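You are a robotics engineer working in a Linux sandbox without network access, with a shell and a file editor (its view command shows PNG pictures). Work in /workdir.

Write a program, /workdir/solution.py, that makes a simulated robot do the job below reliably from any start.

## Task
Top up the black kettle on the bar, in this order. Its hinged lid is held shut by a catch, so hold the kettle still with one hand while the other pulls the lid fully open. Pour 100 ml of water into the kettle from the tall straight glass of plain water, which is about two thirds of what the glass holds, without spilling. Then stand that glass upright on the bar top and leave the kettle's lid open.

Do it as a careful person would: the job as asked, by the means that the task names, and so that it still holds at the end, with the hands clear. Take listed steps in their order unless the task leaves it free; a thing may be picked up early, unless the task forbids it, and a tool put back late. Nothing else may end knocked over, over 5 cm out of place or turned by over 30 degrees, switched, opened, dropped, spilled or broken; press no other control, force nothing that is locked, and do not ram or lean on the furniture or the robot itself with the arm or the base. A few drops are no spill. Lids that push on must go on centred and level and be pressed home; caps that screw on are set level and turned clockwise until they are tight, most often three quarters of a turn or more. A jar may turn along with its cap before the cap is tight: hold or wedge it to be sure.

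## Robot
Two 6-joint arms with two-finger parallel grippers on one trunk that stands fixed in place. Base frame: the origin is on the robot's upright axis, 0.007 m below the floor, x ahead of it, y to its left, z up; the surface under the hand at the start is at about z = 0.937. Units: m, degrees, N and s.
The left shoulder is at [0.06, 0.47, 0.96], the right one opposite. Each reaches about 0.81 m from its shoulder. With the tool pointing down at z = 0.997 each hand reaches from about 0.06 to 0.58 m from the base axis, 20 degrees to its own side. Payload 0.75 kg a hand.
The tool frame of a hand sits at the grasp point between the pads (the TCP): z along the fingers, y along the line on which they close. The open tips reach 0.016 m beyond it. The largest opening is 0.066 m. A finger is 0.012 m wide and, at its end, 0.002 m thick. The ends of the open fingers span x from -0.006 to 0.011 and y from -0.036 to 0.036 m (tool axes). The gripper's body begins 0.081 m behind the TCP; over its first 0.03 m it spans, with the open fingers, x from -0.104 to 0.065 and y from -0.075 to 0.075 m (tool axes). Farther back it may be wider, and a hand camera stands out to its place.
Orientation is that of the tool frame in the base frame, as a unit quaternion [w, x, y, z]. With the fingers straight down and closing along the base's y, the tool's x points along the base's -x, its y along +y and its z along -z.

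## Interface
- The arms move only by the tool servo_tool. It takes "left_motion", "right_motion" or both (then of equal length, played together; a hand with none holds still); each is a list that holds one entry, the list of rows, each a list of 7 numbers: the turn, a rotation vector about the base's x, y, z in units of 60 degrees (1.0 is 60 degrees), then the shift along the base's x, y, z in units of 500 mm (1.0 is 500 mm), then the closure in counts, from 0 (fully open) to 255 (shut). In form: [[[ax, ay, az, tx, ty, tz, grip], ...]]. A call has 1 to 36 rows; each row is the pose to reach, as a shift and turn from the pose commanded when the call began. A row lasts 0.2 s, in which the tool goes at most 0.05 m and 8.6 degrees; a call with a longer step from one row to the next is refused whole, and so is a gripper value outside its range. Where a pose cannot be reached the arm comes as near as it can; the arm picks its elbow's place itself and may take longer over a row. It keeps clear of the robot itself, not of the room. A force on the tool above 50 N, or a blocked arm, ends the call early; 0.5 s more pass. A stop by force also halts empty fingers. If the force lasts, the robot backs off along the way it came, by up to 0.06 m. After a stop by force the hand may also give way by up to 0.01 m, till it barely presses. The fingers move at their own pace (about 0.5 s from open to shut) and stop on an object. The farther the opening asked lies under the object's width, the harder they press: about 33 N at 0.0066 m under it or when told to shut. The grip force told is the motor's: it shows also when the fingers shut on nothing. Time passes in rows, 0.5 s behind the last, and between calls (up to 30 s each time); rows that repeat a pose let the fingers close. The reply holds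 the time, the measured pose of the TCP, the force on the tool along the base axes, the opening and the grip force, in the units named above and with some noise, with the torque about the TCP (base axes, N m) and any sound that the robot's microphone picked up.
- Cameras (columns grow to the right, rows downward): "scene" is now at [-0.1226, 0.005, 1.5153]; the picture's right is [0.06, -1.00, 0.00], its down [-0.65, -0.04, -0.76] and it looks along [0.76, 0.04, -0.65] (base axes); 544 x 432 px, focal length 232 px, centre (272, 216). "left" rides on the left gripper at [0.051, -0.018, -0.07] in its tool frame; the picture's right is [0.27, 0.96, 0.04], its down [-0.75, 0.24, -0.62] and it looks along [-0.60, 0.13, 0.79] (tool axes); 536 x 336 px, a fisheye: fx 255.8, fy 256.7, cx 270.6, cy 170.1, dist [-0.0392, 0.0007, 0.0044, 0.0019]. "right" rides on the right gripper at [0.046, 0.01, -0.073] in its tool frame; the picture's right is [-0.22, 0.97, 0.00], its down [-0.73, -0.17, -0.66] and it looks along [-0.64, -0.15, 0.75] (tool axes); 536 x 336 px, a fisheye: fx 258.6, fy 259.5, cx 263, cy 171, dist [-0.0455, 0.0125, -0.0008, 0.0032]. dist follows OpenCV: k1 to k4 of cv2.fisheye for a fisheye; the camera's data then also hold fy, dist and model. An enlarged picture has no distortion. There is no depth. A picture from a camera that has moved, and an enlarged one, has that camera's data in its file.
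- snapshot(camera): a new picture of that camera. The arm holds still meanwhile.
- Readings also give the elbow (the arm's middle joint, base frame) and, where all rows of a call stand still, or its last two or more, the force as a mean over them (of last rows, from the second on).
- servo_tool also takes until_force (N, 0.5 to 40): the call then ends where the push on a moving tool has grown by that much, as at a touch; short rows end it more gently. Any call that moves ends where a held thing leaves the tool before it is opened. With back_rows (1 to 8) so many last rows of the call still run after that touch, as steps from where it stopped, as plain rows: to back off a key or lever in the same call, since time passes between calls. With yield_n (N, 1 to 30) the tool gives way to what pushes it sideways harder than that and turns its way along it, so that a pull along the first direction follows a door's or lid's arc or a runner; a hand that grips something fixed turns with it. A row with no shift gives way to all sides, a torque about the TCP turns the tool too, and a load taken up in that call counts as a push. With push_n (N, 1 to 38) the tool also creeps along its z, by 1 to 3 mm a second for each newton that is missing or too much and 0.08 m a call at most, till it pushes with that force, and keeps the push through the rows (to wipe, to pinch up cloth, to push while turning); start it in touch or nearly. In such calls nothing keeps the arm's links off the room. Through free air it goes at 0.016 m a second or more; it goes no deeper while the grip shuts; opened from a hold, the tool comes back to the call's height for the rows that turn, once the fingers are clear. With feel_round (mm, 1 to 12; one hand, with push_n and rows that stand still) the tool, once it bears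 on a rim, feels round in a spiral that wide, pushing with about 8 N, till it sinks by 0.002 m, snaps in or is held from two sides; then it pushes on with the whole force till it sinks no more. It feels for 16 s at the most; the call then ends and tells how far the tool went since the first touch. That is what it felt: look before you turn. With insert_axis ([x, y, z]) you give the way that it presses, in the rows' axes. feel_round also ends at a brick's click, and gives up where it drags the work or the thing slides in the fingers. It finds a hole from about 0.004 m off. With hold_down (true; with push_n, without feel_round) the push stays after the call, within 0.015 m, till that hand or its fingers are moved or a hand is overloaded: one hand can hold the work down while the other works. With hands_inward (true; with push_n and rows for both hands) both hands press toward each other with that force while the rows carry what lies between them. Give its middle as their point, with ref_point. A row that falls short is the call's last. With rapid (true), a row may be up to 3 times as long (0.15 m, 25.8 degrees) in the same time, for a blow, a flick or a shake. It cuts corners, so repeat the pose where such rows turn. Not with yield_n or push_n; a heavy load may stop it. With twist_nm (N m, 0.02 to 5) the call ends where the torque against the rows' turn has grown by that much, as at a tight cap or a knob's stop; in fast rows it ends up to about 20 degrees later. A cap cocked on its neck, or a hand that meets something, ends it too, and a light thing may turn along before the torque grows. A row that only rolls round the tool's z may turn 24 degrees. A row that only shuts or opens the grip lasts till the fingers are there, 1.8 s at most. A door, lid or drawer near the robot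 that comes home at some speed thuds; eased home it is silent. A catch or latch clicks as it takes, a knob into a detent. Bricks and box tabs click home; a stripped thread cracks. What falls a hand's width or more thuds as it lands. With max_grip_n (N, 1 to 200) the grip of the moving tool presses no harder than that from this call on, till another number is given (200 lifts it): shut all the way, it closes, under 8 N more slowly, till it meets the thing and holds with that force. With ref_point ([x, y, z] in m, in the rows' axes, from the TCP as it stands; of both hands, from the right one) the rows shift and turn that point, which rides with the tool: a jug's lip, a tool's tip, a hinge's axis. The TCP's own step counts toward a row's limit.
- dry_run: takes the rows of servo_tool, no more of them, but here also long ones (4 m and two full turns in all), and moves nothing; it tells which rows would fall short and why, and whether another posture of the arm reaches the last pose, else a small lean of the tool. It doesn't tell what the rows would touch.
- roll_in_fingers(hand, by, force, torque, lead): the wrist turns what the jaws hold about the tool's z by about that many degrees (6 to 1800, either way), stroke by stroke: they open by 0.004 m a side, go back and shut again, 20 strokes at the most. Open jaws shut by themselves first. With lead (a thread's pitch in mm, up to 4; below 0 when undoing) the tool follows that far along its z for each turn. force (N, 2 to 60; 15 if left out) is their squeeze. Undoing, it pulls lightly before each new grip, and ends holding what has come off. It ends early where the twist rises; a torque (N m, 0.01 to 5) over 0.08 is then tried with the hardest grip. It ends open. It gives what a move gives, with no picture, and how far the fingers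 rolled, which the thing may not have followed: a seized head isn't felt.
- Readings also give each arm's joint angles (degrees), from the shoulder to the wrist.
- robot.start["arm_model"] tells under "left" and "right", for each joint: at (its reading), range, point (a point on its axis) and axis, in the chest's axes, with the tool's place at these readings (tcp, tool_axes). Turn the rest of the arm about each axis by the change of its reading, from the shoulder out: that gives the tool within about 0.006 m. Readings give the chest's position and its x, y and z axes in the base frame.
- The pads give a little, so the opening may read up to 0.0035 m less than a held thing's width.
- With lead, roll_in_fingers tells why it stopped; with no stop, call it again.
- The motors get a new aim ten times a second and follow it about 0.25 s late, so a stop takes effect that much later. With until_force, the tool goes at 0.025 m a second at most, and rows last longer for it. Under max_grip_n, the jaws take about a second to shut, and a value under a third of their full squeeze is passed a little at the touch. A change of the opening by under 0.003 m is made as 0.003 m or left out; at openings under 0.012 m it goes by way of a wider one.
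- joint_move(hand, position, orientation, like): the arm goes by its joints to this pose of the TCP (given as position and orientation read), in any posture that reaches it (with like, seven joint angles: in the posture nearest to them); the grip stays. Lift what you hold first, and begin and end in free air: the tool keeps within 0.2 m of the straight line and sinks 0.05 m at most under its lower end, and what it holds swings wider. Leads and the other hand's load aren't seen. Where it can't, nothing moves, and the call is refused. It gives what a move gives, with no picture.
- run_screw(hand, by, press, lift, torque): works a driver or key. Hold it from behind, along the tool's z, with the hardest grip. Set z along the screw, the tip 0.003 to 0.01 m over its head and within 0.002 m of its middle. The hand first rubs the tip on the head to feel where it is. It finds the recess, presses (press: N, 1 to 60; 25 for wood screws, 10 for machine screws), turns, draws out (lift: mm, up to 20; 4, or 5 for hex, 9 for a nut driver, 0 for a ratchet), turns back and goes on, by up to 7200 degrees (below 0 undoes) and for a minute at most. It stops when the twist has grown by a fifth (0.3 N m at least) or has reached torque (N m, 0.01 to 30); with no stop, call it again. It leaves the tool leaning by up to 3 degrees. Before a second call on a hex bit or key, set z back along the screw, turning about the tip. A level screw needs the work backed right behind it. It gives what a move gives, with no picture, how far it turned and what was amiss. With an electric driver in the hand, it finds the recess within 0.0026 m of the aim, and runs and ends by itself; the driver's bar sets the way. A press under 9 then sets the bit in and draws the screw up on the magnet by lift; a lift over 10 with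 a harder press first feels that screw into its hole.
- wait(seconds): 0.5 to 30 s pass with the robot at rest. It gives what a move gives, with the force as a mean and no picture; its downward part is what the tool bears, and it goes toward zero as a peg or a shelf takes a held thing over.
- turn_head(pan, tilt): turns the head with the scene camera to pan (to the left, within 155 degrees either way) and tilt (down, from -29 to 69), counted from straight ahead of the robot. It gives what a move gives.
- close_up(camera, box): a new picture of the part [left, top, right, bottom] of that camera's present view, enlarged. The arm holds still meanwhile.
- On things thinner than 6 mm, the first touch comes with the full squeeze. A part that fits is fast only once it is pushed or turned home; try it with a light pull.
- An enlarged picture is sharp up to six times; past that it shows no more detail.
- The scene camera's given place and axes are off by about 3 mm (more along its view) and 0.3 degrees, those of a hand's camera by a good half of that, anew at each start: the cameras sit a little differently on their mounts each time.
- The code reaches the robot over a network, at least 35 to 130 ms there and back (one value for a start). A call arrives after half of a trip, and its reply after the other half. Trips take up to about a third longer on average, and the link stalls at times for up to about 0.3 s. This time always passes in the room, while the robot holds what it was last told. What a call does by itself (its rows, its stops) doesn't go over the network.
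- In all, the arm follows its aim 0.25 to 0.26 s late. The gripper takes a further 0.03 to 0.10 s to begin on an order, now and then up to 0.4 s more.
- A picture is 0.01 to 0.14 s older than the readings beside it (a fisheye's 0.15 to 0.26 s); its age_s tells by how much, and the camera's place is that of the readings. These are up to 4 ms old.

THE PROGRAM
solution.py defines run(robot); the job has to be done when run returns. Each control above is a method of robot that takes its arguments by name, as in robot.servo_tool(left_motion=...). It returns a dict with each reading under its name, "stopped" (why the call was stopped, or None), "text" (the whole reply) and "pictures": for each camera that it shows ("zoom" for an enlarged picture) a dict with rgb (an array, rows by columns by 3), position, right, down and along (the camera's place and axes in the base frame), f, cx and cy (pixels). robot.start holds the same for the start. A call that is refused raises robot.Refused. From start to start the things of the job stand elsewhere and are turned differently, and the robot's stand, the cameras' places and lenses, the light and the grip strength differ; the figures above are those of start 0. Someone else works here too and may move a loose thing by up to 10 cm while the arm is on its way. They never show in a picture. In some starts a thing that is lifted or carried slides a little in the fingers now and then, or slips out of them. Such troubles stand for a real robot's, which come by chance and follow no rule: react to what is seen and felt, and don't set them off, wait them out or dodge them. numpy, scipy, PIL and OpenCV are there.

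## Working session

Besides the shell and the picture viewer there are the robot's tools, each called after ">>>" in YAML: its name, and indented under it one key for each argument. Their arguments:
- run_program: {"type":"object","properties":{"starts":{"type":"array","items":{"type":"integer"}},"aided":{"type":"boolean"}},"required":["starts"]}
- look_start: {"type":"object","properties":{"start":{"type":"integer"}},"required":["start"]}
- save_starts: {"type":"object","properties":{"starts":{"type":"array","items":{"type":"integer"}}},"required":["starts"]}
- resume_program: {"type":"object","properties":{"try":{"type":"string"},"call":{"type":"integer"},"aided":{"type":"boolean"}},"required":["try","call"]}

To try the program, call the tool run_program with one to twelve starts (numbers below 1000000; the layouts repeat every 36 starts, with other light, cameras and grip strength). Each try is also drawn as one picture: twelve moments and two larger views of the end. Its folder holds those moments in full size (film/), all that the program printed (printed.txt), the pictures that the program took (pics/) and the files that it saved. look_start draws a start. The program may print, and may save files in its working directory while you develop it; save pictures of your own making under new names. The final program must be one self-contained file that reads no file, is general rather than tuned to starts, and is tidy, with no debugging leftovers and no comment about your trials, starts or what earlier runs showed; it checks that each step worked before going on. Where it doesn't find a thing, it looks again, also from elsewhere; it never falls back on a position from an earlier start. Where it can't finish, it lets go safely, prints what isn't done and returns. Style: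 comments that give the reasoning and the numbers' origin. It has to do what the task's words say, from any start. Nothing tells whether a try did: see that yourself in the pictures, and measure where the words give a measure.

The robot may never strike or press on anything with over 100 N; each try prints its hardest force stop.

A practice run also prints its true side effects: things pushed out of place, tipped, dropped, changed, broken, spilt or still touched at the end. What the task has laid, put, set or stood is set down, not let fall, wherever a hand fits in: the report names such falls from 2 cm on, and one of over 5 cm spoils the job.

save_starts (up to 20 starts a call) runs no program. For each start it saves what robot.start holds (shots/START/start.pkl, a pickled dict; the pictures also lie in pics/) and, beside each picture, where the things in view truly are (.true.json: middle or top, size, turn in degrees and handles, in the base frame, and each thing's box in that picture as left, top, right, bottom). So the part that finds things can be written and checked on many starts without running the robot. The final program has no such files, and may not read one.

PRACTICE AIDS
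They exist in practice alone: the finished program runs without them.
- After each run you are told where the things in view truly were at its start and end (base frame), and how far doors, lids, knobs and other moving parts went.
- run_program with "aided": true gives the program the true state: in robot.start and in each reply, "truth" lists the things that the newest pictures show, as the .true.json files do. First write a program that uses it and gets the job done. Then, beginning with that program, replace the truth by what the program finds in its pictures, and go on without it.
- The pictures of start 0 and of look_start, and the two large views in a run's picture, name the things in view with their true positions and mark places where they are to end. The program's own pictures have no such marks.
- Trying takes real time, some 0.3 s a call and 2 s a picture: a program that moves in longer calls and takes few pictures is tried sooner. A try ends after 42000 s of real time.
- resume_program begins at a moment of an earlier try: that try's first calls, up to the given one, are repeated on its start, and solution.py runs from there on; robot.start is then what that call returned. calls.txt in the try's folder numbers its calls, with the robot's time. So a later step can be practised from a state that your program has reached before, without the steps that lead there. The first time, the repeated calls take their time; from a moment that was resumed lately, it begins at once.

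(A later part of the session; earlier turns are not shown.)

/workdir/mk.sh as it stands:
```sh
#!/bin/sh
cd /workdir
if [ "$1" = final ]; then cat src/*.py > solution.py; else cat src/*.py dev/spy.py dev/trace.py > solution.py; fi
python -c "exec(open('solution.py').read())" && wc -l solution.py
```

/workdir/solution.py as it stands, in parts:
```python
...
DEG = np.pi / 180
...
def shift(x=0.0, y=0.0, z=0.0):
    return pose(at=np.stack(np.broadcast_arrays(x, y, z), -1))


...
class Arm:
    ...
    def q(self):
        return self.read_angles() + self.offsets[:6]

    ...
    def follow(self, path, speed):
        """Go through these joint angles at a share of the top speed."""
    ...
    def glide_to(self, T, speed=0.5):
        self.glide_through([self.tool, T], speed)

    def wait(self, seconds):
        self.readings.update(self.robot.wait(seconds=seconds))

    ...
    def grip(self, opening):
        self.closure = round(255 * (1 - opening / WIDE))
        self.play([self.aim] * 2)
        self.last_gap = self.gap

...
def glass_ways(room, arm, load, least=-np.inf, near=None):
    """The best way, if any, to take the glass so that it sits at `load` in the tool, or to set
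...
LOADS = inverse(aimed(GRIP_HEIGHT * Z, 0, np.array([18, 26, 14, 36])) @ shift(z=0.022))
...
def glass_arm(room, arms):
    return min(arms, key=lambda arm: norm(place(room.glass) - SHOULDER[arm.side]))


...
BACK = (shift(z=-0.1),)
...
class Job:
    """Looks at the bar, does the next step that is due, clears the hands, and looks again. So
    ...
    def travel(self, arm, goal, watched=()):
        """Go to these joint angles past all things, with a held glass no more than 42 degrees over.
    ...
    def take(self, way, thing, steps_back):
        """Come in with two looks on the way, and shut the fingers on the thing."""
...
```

>>> run_program:
  starts: [163,170,147,30]
  aided: true

```text
start 163: the program ran to its end; ended at 470 s after 213 calls; force stops 0; side effects: none; picture: runs/055_start163/film.png
truly, at the start (base frame, m): kettle middle [0.422, 0.005, 1.021], turned -94.0 degrees; kettle lid middle [0.424, 0.033, 1.122], turned to -0.0 degrees (shut 0.0, open 82.0); tall glass middle [0.416, 0.39, 0.998], turned 4.0 degrees; bar top top [0.651, 0.189, 0.923], turned -87.0 degrees; light switch rocker middle [0.563, -0.577, 1.286], turned to 7.0 degrees (shut -7.0, open 7.0); top left bar cupboard drawer middle [0.506, 0.481, 0.771], slid to 0.0 (shut 0.0, open 0.455)
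truly, at the end (base frame, m): kettle middle [0.422, 0.005, 1.021], turned -100.0 degrees; kettle lid middle [0.419, -0.016, 1.18], turned to 81.8 degrees (shut 0.0, open 82.0); tall glass middle [0.433, 0.4, 0.998], turned -4.0 degrees; bar top top [0.651, 0.189, 0.923], turned -87.0 degrees; light switch rocker middle [0.563, -0.577, 1.286], turned to 7.0 degrees (shut -7.0, open 7.0)
truly, parts that move: kettle lid turns from 0 (shut) to 82 (open) degrees: -0 at the start, -0 to 82 on the way, 81.8 at the end; light switch rocker turns from -7 (shut) to 7 (open) degrees: 7 at the start, 7 to 7 on the way, 7 at the end; top left bar cupboard drawer slides from 0 (shut) to 455 (open) mm: 0 at the start, 0 to 0 on the way, 0 at the end; kettle switch turns from 0 (shut) to 14 (open) degrees: -0 at the start, -0 to -0 on the way, 0 at the end; right bar cupboard drawer slides from 0 (shut) to 455 (open) mm: 0 at the start, 0 to 0 on the way, 0 at the end; gift box lid turns from 0 (shut) to 170 (open) degrees: -0 at the start, -0 to -0 on the way, -0 at the end; second left bar cupboard drawer slides from 0 (shut) to 455 (open) mm: 0 at the start, 0 to 0 on the way, 0 at the end
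INJECT kettle [23 93 0 0] [False]
Trouble: the kettle is not seen where it was
INJECT glass [44 87 0 0] [np.False_]
Trouble: the glass is not seen where it was
Done: about 102 ml poured.
O r-15 O Pl Pl r18 [71.3 55.7 37.1] scene [72.5 34.7]

start 170: the program ran to its end; ended at 507 s after 244 calls; force stops 0; side effects: none; picture: runs/055_start170/film.png
truly, at the start (base frame, m): kettle middle [0.483, -0.011, 1.024], turned -45.0 degrees; kettle lid middle [0.464, 0.01, 1.124], turned to -0.0 degrees (shut 0.0, open 82.0); tall glass middle [0.534, 0.445, 1.001], turned 166.0 degrees; bar top top [0.659, 0.157, 0.926], turned -91.0 degrees; light switch rocker middle [0.513, -0.6, 1.289], turned to 7.0 degrees (shut -7.0, open 7.0); kettle switch middle [0.432, -0.096, 0.948], turned to -0.0 degrees (shut 0.0, open 14.0)
truly, at the end (base frame, m): kettle middle [0.478, -0.012, 1.024], turned -45.0 degrees; kettle lid middle [0.494, -0.027, 1.182], turned to 81.9 degrees (shut 0.0, open 82.0); tall glass middle [0.534, 0.444, 1.001], turned 166.0 degrees; bar top top [0.659, 0.157, 0.926], turned -91.0 degrees; light switch rocker middle [0.513, -0.6, 1.289], turned to 7.0 degrees (shut -7.0, open 7.0)
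truly, parts that move: kettle lid turns from 0 (shut) to 82 (open) degrees: -0 at the start, -0 to 82 on the way, 81.9 at the end; light switch rocker turns from -7 (shut) to 7 (open) degrees: 7 at the start, 7 to 7 on the way, 7 at the end; kettle switch turns from 0 (shut) to 14 (open) degrees: -0 at the start, -0 to -0 on the way, 0 at the end; gift box lid turns from 0 (shut) to 170 (open) degrees: -0 at the start, -0 to -0 on the way, -0 at the end; right bar cupboard drawer slides from 0 (shut) to 455 (open) mm: 0 at the start, 0 to 0 on the way, 0 at the end; top left bar cupboard drawer slides from 0 (shut) to 455 (open) mm: 0 at the start, 0 to 0 on the way, 0 at the end; second left bar cupboard drawer slides from 0 (shut) to 455 (open) mm: 0 at the start, 0 to 0 on the way, 0 at the end
INJECT kettle [69 -52 0 0] [False]
Trouble: the kettle is not seen where it was
INJECT glass [68 -73 0 0] [np.False_]
Trouble: the glass is not seen where it was
Done: about 104 ml poured.
r-90 r-75 O Pl Pl r74 [71.9 54.8 36.5] scene [73.4 34.4]

start 147: the program ran to its end; ended at 482 s after 225 calls; force stops 0; side effects: none; picture: runs/055_start147/film.png
truly, at the start (base frame, m): kettle middle [0.379, -0.086, 1.027], turned -152.0 degrees; kettle lid middle [0.404, -0.073, 1.128], turned to -0.0 degrees (shut 0.0, open 82.0); tall glass middle [0.609, 0.307, 1.005], turned 136.0 degrees; bar top top [0.635, 0.004, 0.93], turned -94.0 degrees; light switch rocker middle [0.453, -0.746, 1.292], turned to 7.0 degrees (shut -7.0, open 7.0); green bottle cap middle [0.678, -0.528, 1.023], turned -120.0 degrees; hip flask cap middle [0.686, -0.428, 1.022], turned -113.0 degrees; green-capped bottle middle [0.678, -0.528, 0.976], turned -120.0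 degrees; round hip flask middle [0.686, -0.428, 0.977], turned -113.0 degrees
truly, at the end (base frame, m): kettle middle [0.381, -0.087, 1.027], turned -153.0 degrees; kettle lid middle [0.362, -0.098, 1.186], turned to 81.9 degrees (shut 0.0, open 82.0); tall glass middle [0.61, 0.306, 1.005], turned 139.0 degrees; bar top top [0.635, 0.004, 0.93], turned -94.0 degrees; light switch rocker middle [0.453, -0.746, 1.292], turned to 7.0 degrees (shut -7.0, open 7.0)
truly, parts that move: kettle lid turns from 0 (shut) to 82 (open) degrees: -0 at the start, -0 to 82 on the way, 81.9 at the end; light switch rocker turns from -7 (shut) to 7 (open) degrees: 7 at the start, 7 to 7 on the way, 7 at the end; kettle switch turns from 0 (shut) to 14 (open) degrees: -0 at the start, -0 to -0 on the way, 0 at the end; right bar cupboard drawer slides from 0 (shut) to 455 (open) mm: 0 at the start, 0 to 0 on the way, 0 at the end; top left bar cupboard drawer slides from 0 (shut) to 455 (open) mm: 0 at the start, 0 to 0 on the way, 0 at the end; gift box lid turns from 0 (shut) to 170 (open) degrees: -0 at the start, -0 to -0 on the way, -0 at the end; second left bar cupboard drawer slides from 0 (shut) to 455 (open) mm: 0 at the start, 0 to 0 on the way, 0 at the end
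INJECT kettle [-15 49 0 0] [False]
Trouble: the kettle is not seen where it was
INJECT glass [25 -85 0 0] [np.False_]
Trouble: the glass is not seen where it was
Done: about 109 ml poured.
O O r60 Pl Pl r-61 [72.2 57.5 31.4] scene [73.4 32.3]

start 30: the program ran to its end; ended at 724 s after 349 calls; force stops 0; side effects: none; picture: runs/055_start30/film.png
truly, at the start (base frame, m): kettle middle [0.523, 0.033, 1.035], turned 33.0 degrees; kettle lid middle [0.499, 0.019, 1.135], turned to -0.0 degrees (shut 0.0, open 82.0); tall glass middle [0.549, 0.245, 1.012], turned 46.0 degrees; bar top top [0.686, 0.189, 0.937], turned -91.0 degrees; light switch rocker middle [0.533, -0.567, 1.3], turned to 7.0 degrees (shut -7.0, open 7.0); plug middle [0.466, -0.805, 0.933], turned -91.0 degrees
truly, at the end (base frame, m): kettle middle [0.522, 0.03, 1.035], turned 32.0 degrees; kettle lid middle [0.54, 0.042, 1.193], turned to 81.8 degrees (shut 0.0, open 82.0); tall glass middle [0.587, 0.388, 1.012], turned 45.0 degrees; bar top top [0.686, 0.189, 0.937], turned -91.0 degrees; light switch rocker middle [0.533, -0.567, 1.3], turned to 7.0 degrees (shut -7.0, open 7.0)
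truly, parts that move: kettle lid turns from 0 (shut) to 82 (open) degrees: -0 at the start, -0 to 82 on the way, 81.8 at the end; light switch rocker turns from -7 (shut) to 7 (open) degrees: 7 at the start, 7 to 7 on the way, 7 at the end; top left bar cupboard drawer slides from 0 (shut) to 455 (open) mm: 0 at the start, 0 to 0 on the way, 0 at the end; right bar cupboard drawer slides from 0 (shut) to 455 (open) mm: 0 at the start, 0 to 0 on the way, 0 at the end; kettle switch turns from 0 (shut) to 14 (open) degrees: -0 at the start, -0 to -0 on the way, 0 at the end; gift box lid turns from 0 (shut) to 170 (open) degrees: -0 at the start, -0 to -0 on the way, -0 at the end; second left bar cupboard drawer slides from 0 (shut) to 455 (open) mm: 0 at the start, 0 to 0 on the way, 0 at the end
INJECT kettle [-36 -53 0 0] [False]
Trouble: the kettle is not seen where it was
INJECT glass [-52 40 0 0] [np.True_]
Trouble: the glass is not seen where it was
Done: about 101 ml poured.
l75 l60 l36 O l-104 Pl Pl Gl l19 [74.0 54.8 32.9] scene [72.8 35.0]
```

```bash
cd /workdir && cat > dev/knock.py <<'E'

def _advance(j):
    r=j.room; arm=glass_arm(r,j.arms); r.carried=True
    w=glass_ways(r,arm,LOADS[0])[0]; r.carried=False
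    j.travel(arm,w.q[0]); arm.grip(.0)
    P=shift(z=.06)@r.glass@w.poses
    arm.glide_to(P[0]); arm.glide_to(shift(z=.01)@P[3]@shift(z=.02),.6); arm.glide_to(P[0]); arm.wait(12)
    return False
Job.advance=_advance
Job.report=lambda j:None
E
./mk.sh && cat dev/knock.py >> solution.py; for r in 163 170 147 30; do tail -1 runs/055_start$r/calls.txt | cut -c1-80; done
```

```text
1995 solution.py
213 470.4 s close_up
244 507.0 s close_up
225 481.5 s close_up
349 724.3 s close_up
```

>>> run_program:
  starts: [163,170,147]
  aided: true

```text
start 163: the program ran to its end; ended at 48 s after 13 calls; force stops 0; side effects: none; picture: runs/056_start163/film.png
truly, at the start (base frame, m): kettle middle [0.422, 0.005, 1.021], turned -94.0 degrees; kettle lid middle [0.424, 0.033, 1.122], turned to -0.0 degrees (shut 0.0, open 82.0); tall glass middle [0.416, 0.39, 0.998], turned 4.0 degrees; bar top top [0.651, 0.189, 0.923], turned -87.0 degrees; light switch rocker middle [0.563, -0.577, 1.286], turned to 7.0 degrees (shut -7.0, open 7.0); top left bar cupboard drawer middle [0.506, 0.481, 0.771], slid to 0.0 (shut 0.0, open 0.455)
truly, at the end (base frame, m): kettle middle [0.422, 0.005, 1.021], turned -94.0 degrees; kettle lid middle [0.424, 0.033, 1.122], turned to -0.0 degrees (shut 0.0, open 82.0); tall glass middle [0.489, 0.404, 0.998], turned 19.0 degrees; bar top top [0.651, 0.189, 0.923], turned -87.0 degrees; light switch rocker middle [0.563, -0.577, 1.286], turned to 7.0 degrees (shut -7.0, open 7.0); top left bar cupboard drawer middle [0.506, 0.481, 0.771], slid to 0.0 (shut 0.0, open 0.455); kettle switch middle [0.324, -0.012, 0.945], turned to -0.0 degrees (shut 0.0, open 14.0)
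truly, parts that move: kettle lid turns from 0 (shut) to 82 (open) degrees: -0 at the start, -0 to -0 on the way, -0 at the end; light switch rocker turns from -7 (shut) to 7 (open) degrees: 7 at the start, 7 to 7 on the way, 7 at the end; top left bar cupboard drawer slides from 0 (shut) to 455 (open) mm: 0 at the start, 0 to 0 on the way, 0 at the end; kettle switch turns from 0 (shut) to 14 (open) degrees: -0 at the start, -0 to -0 on the way, -0 at the end; second left bar cupboard drawer slides from 0 (shut) to 455 (open) mm: 0 at the start, 0 to 0 on the way, 0 at the end
['    arm.glide_to(P[0]); arm.glide_to(shift(z=.01)@P[3]@shift(z=.02),.6); arm.glide_to(P[0]); arm.wait(12)', '  File "solution.py", line 1902, in g', '    if after: after(r,*a,**k)', '  File "solution.py", line 1965, in _w', '    G=a.tool@a.load', '      ~~~~~~^~~~~~~', 'ValueError: matmul: Input operand 1 does not have enough dimensions (has 0, gufunc core with signature (n?,k),(k,m?)->(n?,m?) requires 1)']
[] scene [72.8]

start 170: the program ran to its end; ended at 45 s after 12 calls; force stops 0; side effects: none; picture: runs/056_start170/film.png
truly, at the start (base frame, m): kettle middle [0.483, -0.011, 1.024], turned -45.0 degrees; kettle lid middle [0.464, 0.01, 1.124], turned to -0.0 degrees (shut 0.0, open 82.0); tall glass middle [0.534, 0.445, 1.001], turned 166.0 degrees; bar top top [0.659, 0.157, 0.926], turned -91.0 degrees; light switch rocker middle [0.513, -0.6, 1.289], turned to 7.0 degrees (shut -7.0, open 7.0); kettle switch middle [0.432, -0.096, 0.948], turned to -0.0 degrees (shut 0.0, open 14.0)
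truly, at the end (base frame, m): kettle middle [0.483, -0.011, 1.024], turned -45.0 degrees; kettle lid middle [0.464, 0.01, 1.124], turned to -0.0 degrees (shut 0.0, open 82.0); tall glass middle [0.607, 0.44, 1.001], turned 142.0 degrees; bar top top [0.659, 0.157, 0.926], turned -91.0 degrees; top left bar cupboard drawer middle [0.537, 0.459, 0.773], slid to 0.0 (shut 0.0, open 0.455); light switch rocker middle [0.513, -0.6, 1.289], turned to 7.0 degrees (shut -7.0, open 7.0); footed glass middle [0.816, 0.504, 0.984], turned -136.0 degrees
truly, parts that move: kettle lid turns from 0 (shut) to 82 (open) degrees: -0 at the start, -0 to -0 on the way, -0 at the end; light switch rocker turns from -7 (shut) to 7 (open) degrees: 7 at the start, 7 to 7 on the way, 7 at the end; kettle switch turns from 0 (shut) to 14 (open) degrees: -0 at the start, -0 to -0 on the way, -0 at the end; top left bar cupboard drawer slides from 0 (shut) to 455 (open) mm: 0 at the start, 0 to 0 on the way, 0 at the end; second left bar cupboard drawer slides from 0 (shut) to 455 (open) mm: 0 at the start, 0 to 0 on the way, 0 at the end
['    arm.glide_to(P[0]); arm.glide_to(shift(z=.01)@P[3]@shift(z=.02),.6); arm.glide_to(P[0]); arm.wait(12)', '  File "solution.py", line 1902, in g', '    if after: after(r,*a,**k)', '  File "solution.py", line 1965, in _w', '    G=a.tool@a.load', '      ~~~~~~^~~~~~~', 'ValueError: matmul: Input operand 1 does not have enough dimensions (has 0, gufunc core with signature (n?,k),(k,m?)->(n?,m?) requires 1)']
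[] scene [73.7]

start 147: the program ran to its end; ended at 45 s after 12 calls; force stops 0; side effects: none; picture: runs/056_start147/film.png
truly, at the start (base frame, m): kettle middle [0.379, -0.086, 1.027], turned -152.0 degrees; kettle lid middle [0.404, -0.073, 1.128], turned to -0.0 degrees (shut 0.0, open 82.0); tall glass middle [0.609, 0.307, 1.005], turned 136.0 degrees; bar top top [0.635, 0.004, 0.93], turned -94.0 degrees; light switch rocker middle [0.453, -0.746, 1.292], turned to 7.0 degrees (shut -7.0, open 7.0); green bottle cap middle [0.678, -0.528, 1.023], turned -120.0 degrees; hip flask cap middle [0.686, -0.428, 1.022], turned -113.0 degrees; green-capped bottle middle [0.678, -0.528, 0.976], turned -120.0 degrees; round hip flask middle [0.686, -0.428, 0.977], turned -113.0 degrees
truly, at the end (base frame, m): kettle middle [0.379, -0.086, 1.027], turned -152.0 degrees; kettle lid middle [0.404, -0.073, 1.128], turned to -0.0 degrees (shut 0.0, open 82.0); tall glass middle [0.696, 0.298, 1.005], turned 124.0 degrees; bar top top [0.635, 0.004, 0.93], turned -94.0 degrees; top left bar cupboard drawer middle [0.528, 0.312, 0.777], slid to 0.0 (shut 0.0, open 0.455); footed glass middle [0.837, 0.353, 0.988], turned -83.0 degrees; light switch rocker middle [0.453, -0.746, 1.292], turned to 7.0 degrees (shut -7.0, open 7.0); kettle switch middle [0.312, -0.012, 0.952], turned to -0.0 degrees (shut 0.0, open 14.0); mixing glass middle [0.844, 0.11, 1.004], turned -138.0 degrees; soda water bottle middle [0.873, 0.558, 1.069], turned -94.0 degrees
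truly, parts that move: kettle lid turns from 0 (shut) to 82 (open) degrees: -0 at the start, -0 to -0 on the way, -0 at the end; light switch rocker turns from -7 (shut) to 7 (open) degrees: 7 at the start, 7 to 7 on the way, 7 at the end; top left bar cupboard drawer slides from 0 (shut) to 455 (open) mm: 0 at the start, 0 to 0 on the way, 0 at the end; kettle switch turns from 0 (shut) to 14 (open) degrees: -0 at the start, -0 to -0 on the way, -0 at the end; second left bar cupboard drawer slides from 0 (shut) to 455 (open) mm: 0 at the start, 0 to 0 on the way, 0 at the end
['    arm.glide_to(P[0]); arm.glide_to(shift(z=.01)@P[3]@shift(z=.02),.6); arm.glide_to(P[0]); arm.wait(12)', '  File "solution.py", line 1902, in g', '    if after: after(r,*a,**k)', '  File "solution.py", line 1965, in _w', '    G=a.tool@a.load', '      ~~~~~~^~~~~~~', 'ValueError: matmul: Input operand 1 does not have enough dimensions (has 0, gufunc core with signature (n?,k),(k,m?)->(n?,m?) requires 1)']
[] scene [73.4]
```

>>> resume_program:
  try: "055_start163"
  call: 212
  aided: true

```text
start 163: the program ran to its end; ended at 509 s after 15 calls; force stops 0; side effects: none; picture: runs/057_start163/film.png
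truly, at the start (base frame, m): kettle middle [0.422, 0.005, 1.021], turned -94.0 degrees; kettle lid middle [0.424, 0.033, 1.122], turned to -0.0 degrees (shut 0.0, open 82.0); tall glass middle [0.416, 0.39, 0.998], turned 4.0 degrees; bar top top [0.651, 0.189, 0.923], turned -87.0 degrees; light switch rocker middle [0.563, -0.577, 1.286], turned to 7.0 degrees (shut -7.0, open 7.0); top left bar cupboard drawer middle [0.506, 0.481, 0.771], slid to 0.0 (shut 0.0, open 0.455)
truly, at the end (base frame, m): kettle middle [0.422, 0.005, 1.021], turned -100.0 degrees; kettle lid middle [0.419, -0.016, 1.18], turned to 81.8 degrees (shut 0.0, open 82.0); tall glass middle [0.509, 0.412, 0.998], turned 9.0 degrees; bar top top [0.651, 0.189, 0.923], turned -87.0 degrees; top left bar cupboard drawer middle [0.506, 0.481, 0.771], slid to 0.0 (shut 0.0, open 0.455); light switch rocker middle [0.563, -0.577, 1.286], turned to 7.0 degrees (shut -7.0, open 7.0); kettle switch middle [0.323, -0.002, 0.945], turned to 0.0 degrees (shut 0.0, open 14.0)
truly, parts that move: kettle lid turns from 0 (shut) to 82 (open) degrees: -0 at the start, -0 to 82 on the way, 81.8 at the end; light switch rocker turns from -7 (shut) to 7 (open) degrees: 7 at the start, 7 to 7 on the way, 7 at the end; top left bar cupboard drawer slides from 0 (shut) to 455 (open) mm: 0 at the start, 0 to 0 on the way, 0 at the end; kettle switch turns from 0 (shut) to 14 (open) degrees: -0 at the start, -0 to -0 on the way, 0 at the end; right bar cupboard drawer slides from 0 (shut) to 455 (open) mm: 0 at the start, 0 to 0 on the way, 0 at the end; gift box lid turns from 0 (shut) to 170 (open) degrees: -0 at the start, -0 to -0 on the way, -0 at the end; second left bar cupboard drawer slides from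 0 (shut) to 455 (open) mm: 0 at the start, 0 to 0 on the way, 0 at the end
['    arm.glide_to(P[0]); arm.glide_to(shift(z=.01)@P[3]@shift(z=.02),.6); arm.glide_to(P[0]); arm.wait(12)', '  File "solution.py", line 1902, in g', '    if after: after(r,*a,**k)', '  File "solution.py", line 1965, in _w', '    G=a.tool@a.load', '      ~~~~~~^~~~~~~', 'ValueError: matmul: Input operand 1 does not have enough dimensions (has 0, gufunc core with signature (n?,k),(k,m?)->(n?,m?) requires 1)']
[] scene [35.3]
```

>>> resume_program:
  try: "055_start170"
  call: 243
  aided: true

```text
start 170: the program ran to its end; ended at 542 s after 14 calls; force stops 0; side effects: none; picture: runs/058_start170/film.png
truly, at the start (base frame, m): kettle middle [0.483, -0.011, 1.024], turned -45.0 degrees; kettle lid middle [0.464, 0.01, 1.124], turned to -0.0 degrees (shut 0.0, open 82.0); tall glass middle [0.534, 0.445, 1.001], turned 166.0 degrees; bar top top [0.659, 0.157, 0.926], turned -91.0 degrees; light switch rocker middle [0.513, -0.6, 1.289], turned to 7.0 degrees (shut -7.0, open 7.0); kettle switch middle [0.432, -0.096, 0.948], turned to -0.0 degrees (shut 0.0, open 14.0)
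truly, at the end (base frame, m): kettle middle [0.478, -0.012, 1.024], turned -45.0 degrees; kettle lid middle [0.494, -0.027, 1.182], turned to 81.9 degrees (shut 0.0, open 82.0); tall glass middle [0.61, 0.443, 1.001], turned 147.0 degrees; bar top top [0.659, 0.157, 0.926], turned -91.0 degrees; top left bar cupboard drawer middle [0.537, 0.459, 0.773], slid to 0.0 (shut 0.0, open 0.455); light switch rocker middle [0.513, -0.6, 1.289], turned to 7.0 degrees (shut -7.0, open 7.0); footed glass middle [0.816, 0.504, 0.984], turned -136.0 degrees
truly, parts that move: kettle lid turns from 0 (shut) to 82 (open) degrees: -0 at the start, -0 to 82 on the way, 81.9 at the end; light switch rocker turns from -7 (shut) to 7 (open) degrees: 7 at the start, 7 to 7 on the way, 7 at the end; kettle switch turns from 0 (shut) to 14 (open) degrees: -0 at the start, -0 to -0 on the way, 0 at the end; gift box lid turns from 0 (shut) to 170 (open) degrees: -0 at the start, -0 to -0 on the way, -0 at the end; right bar cupboard drawer slides from 0 (shut) to 455 (open) mm: 0 at the start, 0 to 0 on the way, 0 at the end; top left bar cupboard drawer slides from 0 (shut) to 455 (open) mm: 0 at the start, 0 to 0 on the way, 0 at the end; second left bar cupboard drawer slides from 0 (shut) to 455 (open) mm: 0 at the start, 0 to 0 on the way, 0 at the end
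['    arm.glide_to(P[0]); arm.glide_to(shift(z=.01)@P[3]@shift(z=.02),.6); arm.glide_to(P[0]); arm.wait(12)', '  File "solution.py", line 1902, in g', '    if after: after(r,*a,**k)', '  File "solution.py", line 1965, in _w', '    G=a.tool@a.load', '      ~~~~~~^~~~~~~', 'ValueError: matmul: Input operand 1 does not have enough dimensions (has 0, gufunc core with signature (n?,k),(k,m?)->(n?,m?) requires 1)']
[] scene [72.2]
```

>>> resume_program:
  try: "055_start147"
  call: 224
  aided: true

```text
start 147: the program ran to its end; ended at 517 s after 14 calls; force stops 0; side effects: none; picture: runs/059_start147/film.png
truly, at the start (base frame, m): kettle middle [0.379, -0.086, 1.027], turned -152.0 degrees; kettle lid middle [0.404, -0.073, 1.128], turned to -0.0 degrees (shut 0.0, open 82.0); tall glass middle [0.609, 0.307, 1.005], turned 136.0 degrees; bar top top [0.635, 0.004, 0.93], turned -94.0 degrees; light switch rocker middle [0.453, -0.746, 1.292], turned to 7.0 degrees (shut -7.0, open 7.0); green bottle cap middle [0.678, -0.528, 1.023], turned -120.0 degrees; hip flask cap middle [0.686, -0.428, 1.022], turned -113.0 degrees; green-capped bottle middle [0.678, -0.528, 0.976], turned -120.0 degrees; round hip flask middle [0.686, -0.428, 0.977], turned -113.0 degrees
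truly, at the end (base frame, m): kettle middle [0.381, -0.087, 1.027], turned -153.0 degrees; kettle lid middle [0.362, -0.098, 1.186], turned to 81.9 degrees (shut 0.0, open 82.0); tall glass middle [0.69, 0.287, 1.005], turned 112.0 degrees; bar top top [0.635, 0.004, 0.93], turned -94.0 degrees; top left bar cupboard drawer middle [0.528, 0.312, 0.777], slid to 0.0 (shut 0.0, open 0.455); footed glass middle [0.837, 0.353, 0.988], turned -83.0 degrees; light switch rocker middle [0.453, -0.746, 1.292], turned to 7.0 degrees (shut -7.0, open 7.0); mixing glass middle [0.844, 0.11, 1.004], turned -138.0 degrees; kettle switch middle [0.315, -0.013, 0.952], turned to 0.0 degrees (shut 0.0, open 14.0); soda water bottle middle [0.873, 0.558, 1.069], turned -94.0 degrees; soda bottle cap middle [0.873, 0.558, 1.2], turned -94.0 degrees
truly, parts that move: kettle lid turns from 0 (shut) to 82 (open) degrees: -0 at the start, -0 to 82 on the way, 81.9 at the end; light switch rocker turns from -7 (shut) to 7 (open) degrees: 7 at the start, 7 to 7 on the way, 7 at the end; kettle switch turns from 0 (shut) to 14 (open) degrees: -0 at the start, -0 to -0 on the way, 0 at the end; right bar cupboard drawer slides from 0 (shut) to 455 (open) mm: 0 at the start, 0 to 0 on the way, 0 at the end; top left bar cupboard drawer slides from 0 (shut) to 455 (open) mm: 0 at the start, 0 to 0 on the way, 0 at the end; gift box lid turns from 0 (shut) to 170 (open) degrees: -0 at the start, -0 to -0 on the way, -0 at the end; second left bar cupboard drawer slides from 0 (shut) to 455 (open) mm: 0 at the start, 0 to 0 on the way, 0 at the end
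['    arm.glide_to(P[0]); arm.glide_to(shift(z=.01)@P[3]@shift(z=.02),.6); arm.glide_to(P[0]); arm.wait(12)', '  File "solution.py", line 1902, in g', '    if after: after(r,*a,**k)', '  File "solution.py", line 1965, in _w', '    G=a.tool@a.load', '      ~~~~~~^~~~~~~', 'ValueError: matmul: Input operand 1 does not have enough dimensions (has 0, gufunc core with signature (n?,k),(k,m?)->(n?,m?) requires 1)']
[] scene [67.4]
```

```bash
cd /workdir && cat > dev/knock.py <<'E'

def _advance(j):
    r=j.room; arm=glass_arm(r,j.arms)
    way=glass_ways(r,arm,LOADS[0])[0]
    j.take(way,'glass',BACK); g=arm.tool
    arm.glide_to(shift(z=.03)@g,.2); g=shift(-.08,0,.14)@g; arm.glide_to(g,.3)
    s=-np.sign(arm.q[5]) or 1
    arm.follow(arm.q+np.outer(np.linspace(0,150,30)*DEG*s,[0,0,0,0,0,1]),.5)
    j.robot.wait(seconds=10)
    return False
Job.advance=_advance
Job.report=lambda j:None
E
./mk.sh && cat dev/knock.py >> solution.py; cat src/40_glass.py
```

```text
1995 solution.py
# ---------------------------------------------------------------- the glass
# Its frame: the origin under the middle of its foot, z along its axis. Sizes (m) as fitted
# to enlarged pictures.
GLASS_HEIGHT, GLASS_FLOOR, GLASS_WALL = 0.15, 0.015, 0.0018
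GLASS_GAP = 0.055  # the fingertips' opening while it is held: they stand closer than their roots
USUAL_LEVEL = 0.0715  # 150 ml, of which the task's 100 ml are two thirds


def glass_radius(z):
    return np.interp(z, [0, GLASS_HEIGHT], [0.0297, 0.0315])


def to_glass(p):
    return to_corner(norm(p[..., :2]) - glass_radius(p[..., 2]),
                     np.abs(p[..., 2] - GLASS_HEIGHT / 2) - GLASS_HEIGHT / 2)


def glass_arc(eye, z, kind, near=(-1, 1), inset=0.0, outward=1, up=Z):
    """The outline of a ring round the glass that is level to `up`."""
    ring = circle(150) * (glass_radius(z) - inset)
    return ring_outline(ring + (z - ring @ up / up[2])[:, None] * Z, eye, kind, near, outward)


def glass_sides(eye, low, high, kind):
    z = np.arange(low, high, 0.0012)[:, None]
    grazing = np.arccos(np.minimum(1, glass_radius(z[:, 0]) / norm(eye[:2])))
    outs = (turn(Z, bearing(eye) + side * grazing)[:, :3, 0] for side in (1, -1))
    return np.concatenate([outline_rows(out * glass_radius(z) + z * Z, out, kind) for out in outs])


def water_edge(eye):
    """Against the dark stone the water is a pale body; from low down it is seen against the wall."""
    return PALE if eye[2] > 0.2 else STEP


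def level_shape(level, up=Z):
    """The function that gives the near and the far edge of the water's surface from an eye.
    From below, the far edge is seen through the water, which bends the rays, so it is left out."""
    def shape(eye):
        near = glass_arc(eye, level, water_edge(eye), (0.4, 1), GLASS_WALL / 3, up=up)
        far = glass_arc(eye, level, water_edge(eye), (-1, -0.3), 1.3 * GLASS_WALL, up=up)
        return np.r_[near, far] if (eye - level * Z) @ up > -0.003 else near
    return shape


def glass_shape(level):
    """The function that gives the standing glass's outline from an eye; the level may be None."""
    def shape(eye):
        rows = np.r_[glass_arc(eye, GLASS_HEIGHT - 0.001, LINE, inset=GLASS_WALL / 2),
                     glass_arc(eye, GLASS_FLOOR, PALE, (0.2, 1), outward=-1),
                     glass_arc(eye, 0, STEP, (0.3, 1))]
        if level is None:
            return np.r_[rows, glass_sides(eye, GLASS_FLOOR, 0.146, LINE)]
        return np.r_[rows, level_shape(level)(eye), glass_sides(eye, level + 0.004, 0.146, LINE),
                     glass_sides(eye, GLASS_FLOOR, level - 0.002, water_edge(eye))]
    return shape


def held_glass_shape(eye):
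    """The outline that the camera of the holding hand sees, from beside the glass's foot."""
    return np.r_[glass_arc(eye, GLASS_HEIGHT - 0.001, LINE, inset=GLASS_WALL / 2),
                 glass_sides(eye, 0.005, 0.146, LINE)]
```

>>> run_program:
  starts: [163,170,147]
  aided: true

```text
start 163: the program ran to its end; ended at 73 s after 28 calls; force stops 0; side effects: highball tipped; spilled 150 ml or g; highball is still touched; something was spilt; picture: runs/060_start163/film.png
truly, at the start (base frame, m): kettle middle [0.422, 0.005, 1.021], turned -94.0 degrees; kettle lid middle [0.424, 0.033, 1.122], turned to -0.0 degrees (shut 0.0, open 82.0); tall glass middle [0.416, 0.39, 0.998], turned 4.0 degrees; bar top top [0.651, 0.189, 0.923], turned -87.0 degrees; light switch rocker middle [0.563, -0.577, 1.286], turned to 7.0 degrees (shut -7.0, open 7.0); top left bar cupboard drawer middle [0.506, 0.481, 0.771], slid to 0.0 (shut 0.0, open 0.455)
truly, at the end (base frame, m): kettle middle [0.422, 0.005, 1.021], turned -94.0 degrees; kettle lid middle [0.424, 0.033, 1.122], turned to -0.0 degrees (shut 0.0, open 82.0); tall glass middle [0.331, 0.389, 1.133], turned -14.0 degrees; bar top top [0.651, 0.189, 0.923], turned -87.0 degrees; light switch rocker middle [0.563, -0.577, 1.286], turned to 7.0 degrees (shut -7.0, open 7.0); top left bar cupboard drawer middle [0.506, 0.481, 0.771], slid to 0.0 (shut 0.0, open 0.455); kettle switch middle [0.324, -0.012, 0.945], turned to -0.0 degrees (shut 0.0, open 14.0)
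truly, parts that move: kettle lid turns from 0 (shut) to 82 (open) degrees: -0 at the start, -0 to -0 on the way, -0 at the end; light switch rocker turns from -7 (shut) to 7 (open) degrees: 7 at the start, 7 to 7 on the way, 7 at the end; top left bar cupboard drawer slides from 0 (shut) to 455 (open) mm: 0 at the start, 0 to 0 on the way, 0 at the end; kettle switch turns from 0 (shut) to 14 (open) degrees: -0 at the start, -0 to -0 on the way, -0 at the end; second left bar cupboard drawer slides from 0 (shut) to 455 (open) mm: 0 at the start, 0 to 0 on the way, 0 at the end
[] scene [72.8]

start 170: the program ran to its end; ended at 70 s after 28 calls; force stops 0; side effects: highball tipped; spilled 150 ml or g; highball is still touched; something was spilt; picture: runs/060_start170/film.png
truly, at the start (base frame, m): kettle middle [0.483, -0.011, 1.024], turned -45.0 degrees; kettle lid middle [0.464, 0.01, 1.124], turned to -0.0 degrees (shut 0.0, open 82.0); tall glass middle [0.534, 0.445, 1.001], turned 166.0 degrees; bar top top [0.659, 0.157, 0.926], turned -91.0 degrees; light switch rocker middle [0.513, -0.6, 1.289], turned to 7.0 degrees (shut -7.0, open 7.0); kettle switch middle [0.432, -0.096, 0.948], turned to -0.0 degrees (shut 0.0, open 14.0)
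truly, at the end (base frame, m): kettle middle [0.483, -0.011, 1.024], turned -45.0 degrees; kettle lid middle [0.464, 0.01, 1.124], turned to -0.0 degrees (shut 0.0, open 82.0); tall glass middle [0.452, 0.446, 1.141], turned -155.0 degrees; bar top top [0.659, 0.157, 0.926], turned -91.0 degrees; light switch rocker middle [0.513, -0.6, 1.289], turned to 7.0 degrees (shut -7.0, open 7.0); top left bar cupboard drawer middle [0.537, 0.459, 0.773], slid to 0.0 (shut 0.0, open 0.455); footed glass middle [0.816, 0.504, 0.984], turned -136.0 degrees
truly, parts that move: kettle lid turns from 0 (shut) to 82 (open) degrees: -0 at the start, -0 to -0 on the way, -0 at the end; light switch rocker turns from -7 (shut) to 7 (open) degrees: 7 at the start, 7 to 7 on the way, 7 at the end; kettle switch turns from 0 (shut) to 14 (open) degrees: -0 at the start, -0 to -0 on the way, -0 at the end; top left bar cupboard drawer slides from 0 (shut) to 455 (open) mm: 0 at the start, 0 to 0 on the way, 0 at the end; second left bar cupboard drawer slides from 0 (shut) to 455 (open) mm: 0 at the start, 0 to 0 on the way, 0 at the end
[] scene [73.7]

start 147: the program ran to its end; ended at 66 s after 26 calls; force stops 0; side effects: highball tipped; spilled 150 ml or g; highball is still touched; something was spilt; picture: runs/060_start147/film.png
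truly, at the start (base frame, m): kettle middle [0.379, -0.086, 1.027], turned -152.0 degrees; kettle lid middle [0.404, -0.073, 1.128], turned to -0.0 degrees (shut 0.0, open 82.0); tall glass middle [0.609, 0.307, 1.005], turned 136.0 degrees; bar top top [0.635, 0.004, 0.93], turned -94.0 degrees; light switch rocker middle [0.453, -0.746, 1.292], turned to 7.0 degrees (shut -7.0, open 7.0); green bottle cap middle [0.678, -0.528, 1.023], turned -120.0 degrees; hip flask cap middle [0.686, -0.428, 1.022], turned -113.0 degrees; green-capped bottle middle [0.678, -0.528, 0.976], turned -120.0 degrees; round hip flask middle [0.686, -0.428, 0.977], turned -113.0 degrees
truly, at the end (base frame, m): kettle middle [0.379, -0.086, 1.027], turned -152.0 degrees; kettle lid middle [0.404, -0.073, 1.128], turned to -0.0 degrees (shut 0.0, open 82.0); tall glass middle [0.522, 0.304, 1.131], turned -132.0 degrees; bar top top [0.635, 0.004, 0.93], turned -94.0 degrees; footed glass middle [0.837, 0.353, 0.988], turned -83.0 degrees; top left bar cupboard drawer middle [0.528, 0.312, 0.777], slid to 0.0 (shut 0.0, open 0.455); mixing glass middle [0.844, 0.11, 1.004], turned -138.0 degrees; light switch rocker middle [0.453, -0.746, 1.292], turned to 7.0 degrees (shut -7.0, open 7.0); soda bottle cap middle [0.873, 0.558, 1.2], turned -94.0 degrees; soda water bottle middle [0.873, 0.558, 1.069], turned -94.0 degrees; kettle switch middle [0.312, -0.012, 0.952], turned to -0.0 degrees (shut 0.0, open 14.0)
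truly, parts that move: kettle lid turns from 0 (shut) to 82 (open) degrees: -0 at the start, -0 to -0 on the way, -0 at the end; light switch rocker turns from -7 (shut) to 7 (open) degrees: 7 at the start, 7 to 7 on the way, 7 at the end; top left bar cupboard drawer slides from 0 (shut) to 455 (open) mm: 0 at the start, 0 to 0 on the way, 0 at the end; kettle switch turns from 0 (shut) to 14 (open) degrees: -0 at the start, -0 to -0 on the way, -0 at the end; second left bar cupboard drawer slides from 0 (shut) to 455 (open) mm: 0 at the start, 0 to 0 on the way, 0 at the end
[] scene [73.4]
```

>>> resume_program:
  try: "055_start163"
  call: 212
  aided: true

```text
start 163: the program ran to its end; ended at 534 s after 29 calls; force stops 0; side effects: highball tipped; spilled 50 ml or g; highball is still touched; something was spilt; picture: runs/061_start163/film.png
truly, at the start (base frame, m): kettle middle [0.422, 0.005, 1.021], turned -94.0 degrees; kettle lid middle [0.424, 0.033, 1.122], turned to -0.0 degrees (shut 0.0, open 82.0); tall glass middle [0.416, 0.39, 0.998], turned 4.0 degrees; bar top top [0.651, 0.189, 0.923], turned -87.0 degrees; light switch rocker middle [0.563, -0.577, 1.286], turned to 7.0 degrees (shut -7.0, open 7.0); top left bar cupboard drawer middle [0.506, 0.481, 0.771], slid to 0.0 (shut 0.0, open 0.455)
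truly, at the end (base frame, m): kettle middle [0.422, 0.005, 1.021], turned -100.0 degrees; kettle lid middle [0.419, -0.016, 1.18], turned to 81.8 degrees (shut 0.0, open 82.0); tall glass middle [0.351, 0.401, 1.138], turned -7.0 degrees; bar top top [0.651, 0.189, 0.923], turned -87.0 degrees; light switch rocker middle [0.563, -0.577, 1.286], turned to 7.0 degrees (shut -7.0, open 7.0); top left bar cupboard drawer middle [0.506, 0.481, 0.771], slid to 0.0 (shut 0.0, open 0.455); kettle switch middle [0.323, -0.002, 0.945], turned to 0.0 degrees (shut 0.0, open 14.0)
truly, parts that move: kettle lid turns from 0 (shut) to 82 (open) degrees: -0 at the start, -0 to 81.8 on the way, 81.8 at the end; light switch rocker turns from -7 (shut) to 7 (open) degrees: 7 at the start, 7 to 7 on the way, 7 at the end; top left bar cupboard drawer slides from 0 (shut) to 455 (open) mm: 0 at the start, 0 to 0 on the way, 0 at the end; kettle switch turns from 0 (shut) to 14 (open) degrees: 0 at the start, 0 to 0 on the way, 0 at the end; second left bar cupboard drawer slides from 0 (shut) to 455 (open) mm: 0 at the start, 0 to 0 on the way, 0 at the end
[] scene [67.4]
```

>>> resume_program:
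  try: "055_start170"
  call: 243

```text
start 170: the program ran to its end; ended at 569 s after 30 calls; force stops 0; side effects: highball tipped; spilled 47 ml or g; highball is still touched; something was spilt; picture: runs/062_start170/film.png
truly, at the start (base frame, m): kettle middle [0.483, -0.011, 1.024], turned -45.0 degrees; kettle lid middle [0.464, 0.01, 1.124], turned to -0.0 degrees (shut 0.0, open 82.0); tall glass middle [0.534, 0.445, 1.001], turned 166.0 degrees; bar top top [0.659, 0.157, 0.926], turned -91.0 degrees; light switch rocker middle [0.513, -0.6, 1.289], turned to 7.0 degrees (shut -7.0, open 7.0); kettle switch middle [0.432, -0.096, 0.948], turned to -0.0 degrees (shut 0.0, open 14.0)
truly, at the end (base frame, m): kettle middle [0.478, -0.012, 1.024], turned -45.0 degrees; kettle lid middle [0.494, -0.027, 1.182], turned to 81.9 degrees (shut 0.0, open 82.0); tall glass middle [0.45, 0.442, 1.145], turned -158.0 degrees; bar top top [0.659, 0.157, 0.926], turned -91.0 degrees; light switch rocker middle [0.513, -0.6, 1.289], turned to 7.0 degrees (shut -7.0, open 7.0); top left bar cupboard drawer middle [0.537, 0.459, 0.773], slid to 0.0 (shut 0.0, open 0.455); footed glass middle [0.816, 0.504, 0.984], turned -136.0 degrees
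truly, parts that move: kettle lid turns from 0 (shut) to 82 (open) degrees: -0 at the start, -0 to 81.9 on the way, 81.9 at the end; light switch rocker turns from -7 (shut) to 7 (open) degrees: 7 at the start, 7 to 7 on the way, 7 at the end; kettle switch turns from 0 (shut) to 14 (open) degrees: -0 at the start, -0 to -0 on the way, -0 at the end; top left bar cupboard drawer slides from 0 (shut) to 455 (open) mm: 0 at the start, 0 to 0 on the way, 0 at the end; second left bar cupboard drawer slides from 0 (shut) to 455 (open) mm: 0 at the start, 0 to 0 on the way, 0 at the end
[] scene [74.0]
```

>>> resume_program:
  try: "055_start147"
  call: 224

```text
start 147: the program ran to its end; ended at 540 s after 31 calls; force stops 0; side effects: highball tipped; spilled 42 ml or g; highball is still touched; something was spilt; picture: runs/063_start147/film.png
truly, at the start (base frame, m): kettle middle [0.379, -0.086, 1.027], turned -152.0 degrees; kettle lid middle [0.404, -0.073, 1.128], turned to -0.0 degrees (shut 0.0, open 82.0); tall glass middle [0.609, 0.307, 1.005], turned 136.0 degrees; bar top top [0.635, 0.004, 0.93], turned -94.0 degrees; light switch rocker middle [0.453, -0.746, 1.292], turned to 7.0 degrees (shut -7.0, open 7.0); green bottle cap middle [0.678, -0.528, 1.023], turned -120.0 degrees; hip flask cap middle [0.686, -0.428, 1.022], turned -113.0 degrees; green-capped bottle middle [0.678, -0.528, 0.976], turned -120.0 degrees; round hip flask middle [0.686, -0.428, 0.977], turned -113.0 degrees
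truly, at the end (base frame, m): kettle middle [0.381, -0.087, 1.027], turned -153.0 degrees; kettle lid middle [0.362, -0.098, 1.186], turned to 81.9 degrees (shut 0.0, open 82.0); tall glass middle [0.525, 0.307, 1.139], turned -139.0 degrees; bar top top [0.635, 0.004, 0.93], turned -94.0 degrees; footed glass middle [0.837, 0.353, 0.988], turned -83.0 degrees; top left bar cupboard drawer middle [0.528, 0.312, 0.777], slid to 0.0 (shut 0.0, open 0.455); light switch rocker middle [0.453, -0.746, 1.292], turned to 7.0 degrees (shut -7.0, open 7.0); mixing glass middle [0.844, 0.11, 1.004], turned -138.0 degrees; soda bottle cap middle [0.873, 0.558, 1.2], turned -94.0 degrees; soda water bottle middle [0.873, 0.558, 1.069], turned -94.0 degrees; kettle switch middle [0.315, -0.013, 0.952], turned to 0.0 degrees (shut 0.0, open 14.0)
truly, parts that move: kettle lid turns from 0 (shut) to 82 (open) degrees: -0 at the start, -0 to 81.9 on the way, 81.9 at the end; light switch rocker turns from -7 (shut) to 7 (open) degrees: 7 at the start, 7 to 7 on the way, 7 at the end; top left bar cupboard drawer slides from 0 (shut) to 455 (open) mm: 0 at the start, 0 to 0 on the way, 0 at the end; kettle switch turns from 0 (shut) to 14 (open) degrees: 0 at the start, 0 to 0 on the way, 0 at the end; second left bar cupboard drawer slides from 0 (shut) to 455 (open) mm: 0 at the start, 0 to 0 on the way, 0 at the end
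[] scene [66.8]
```

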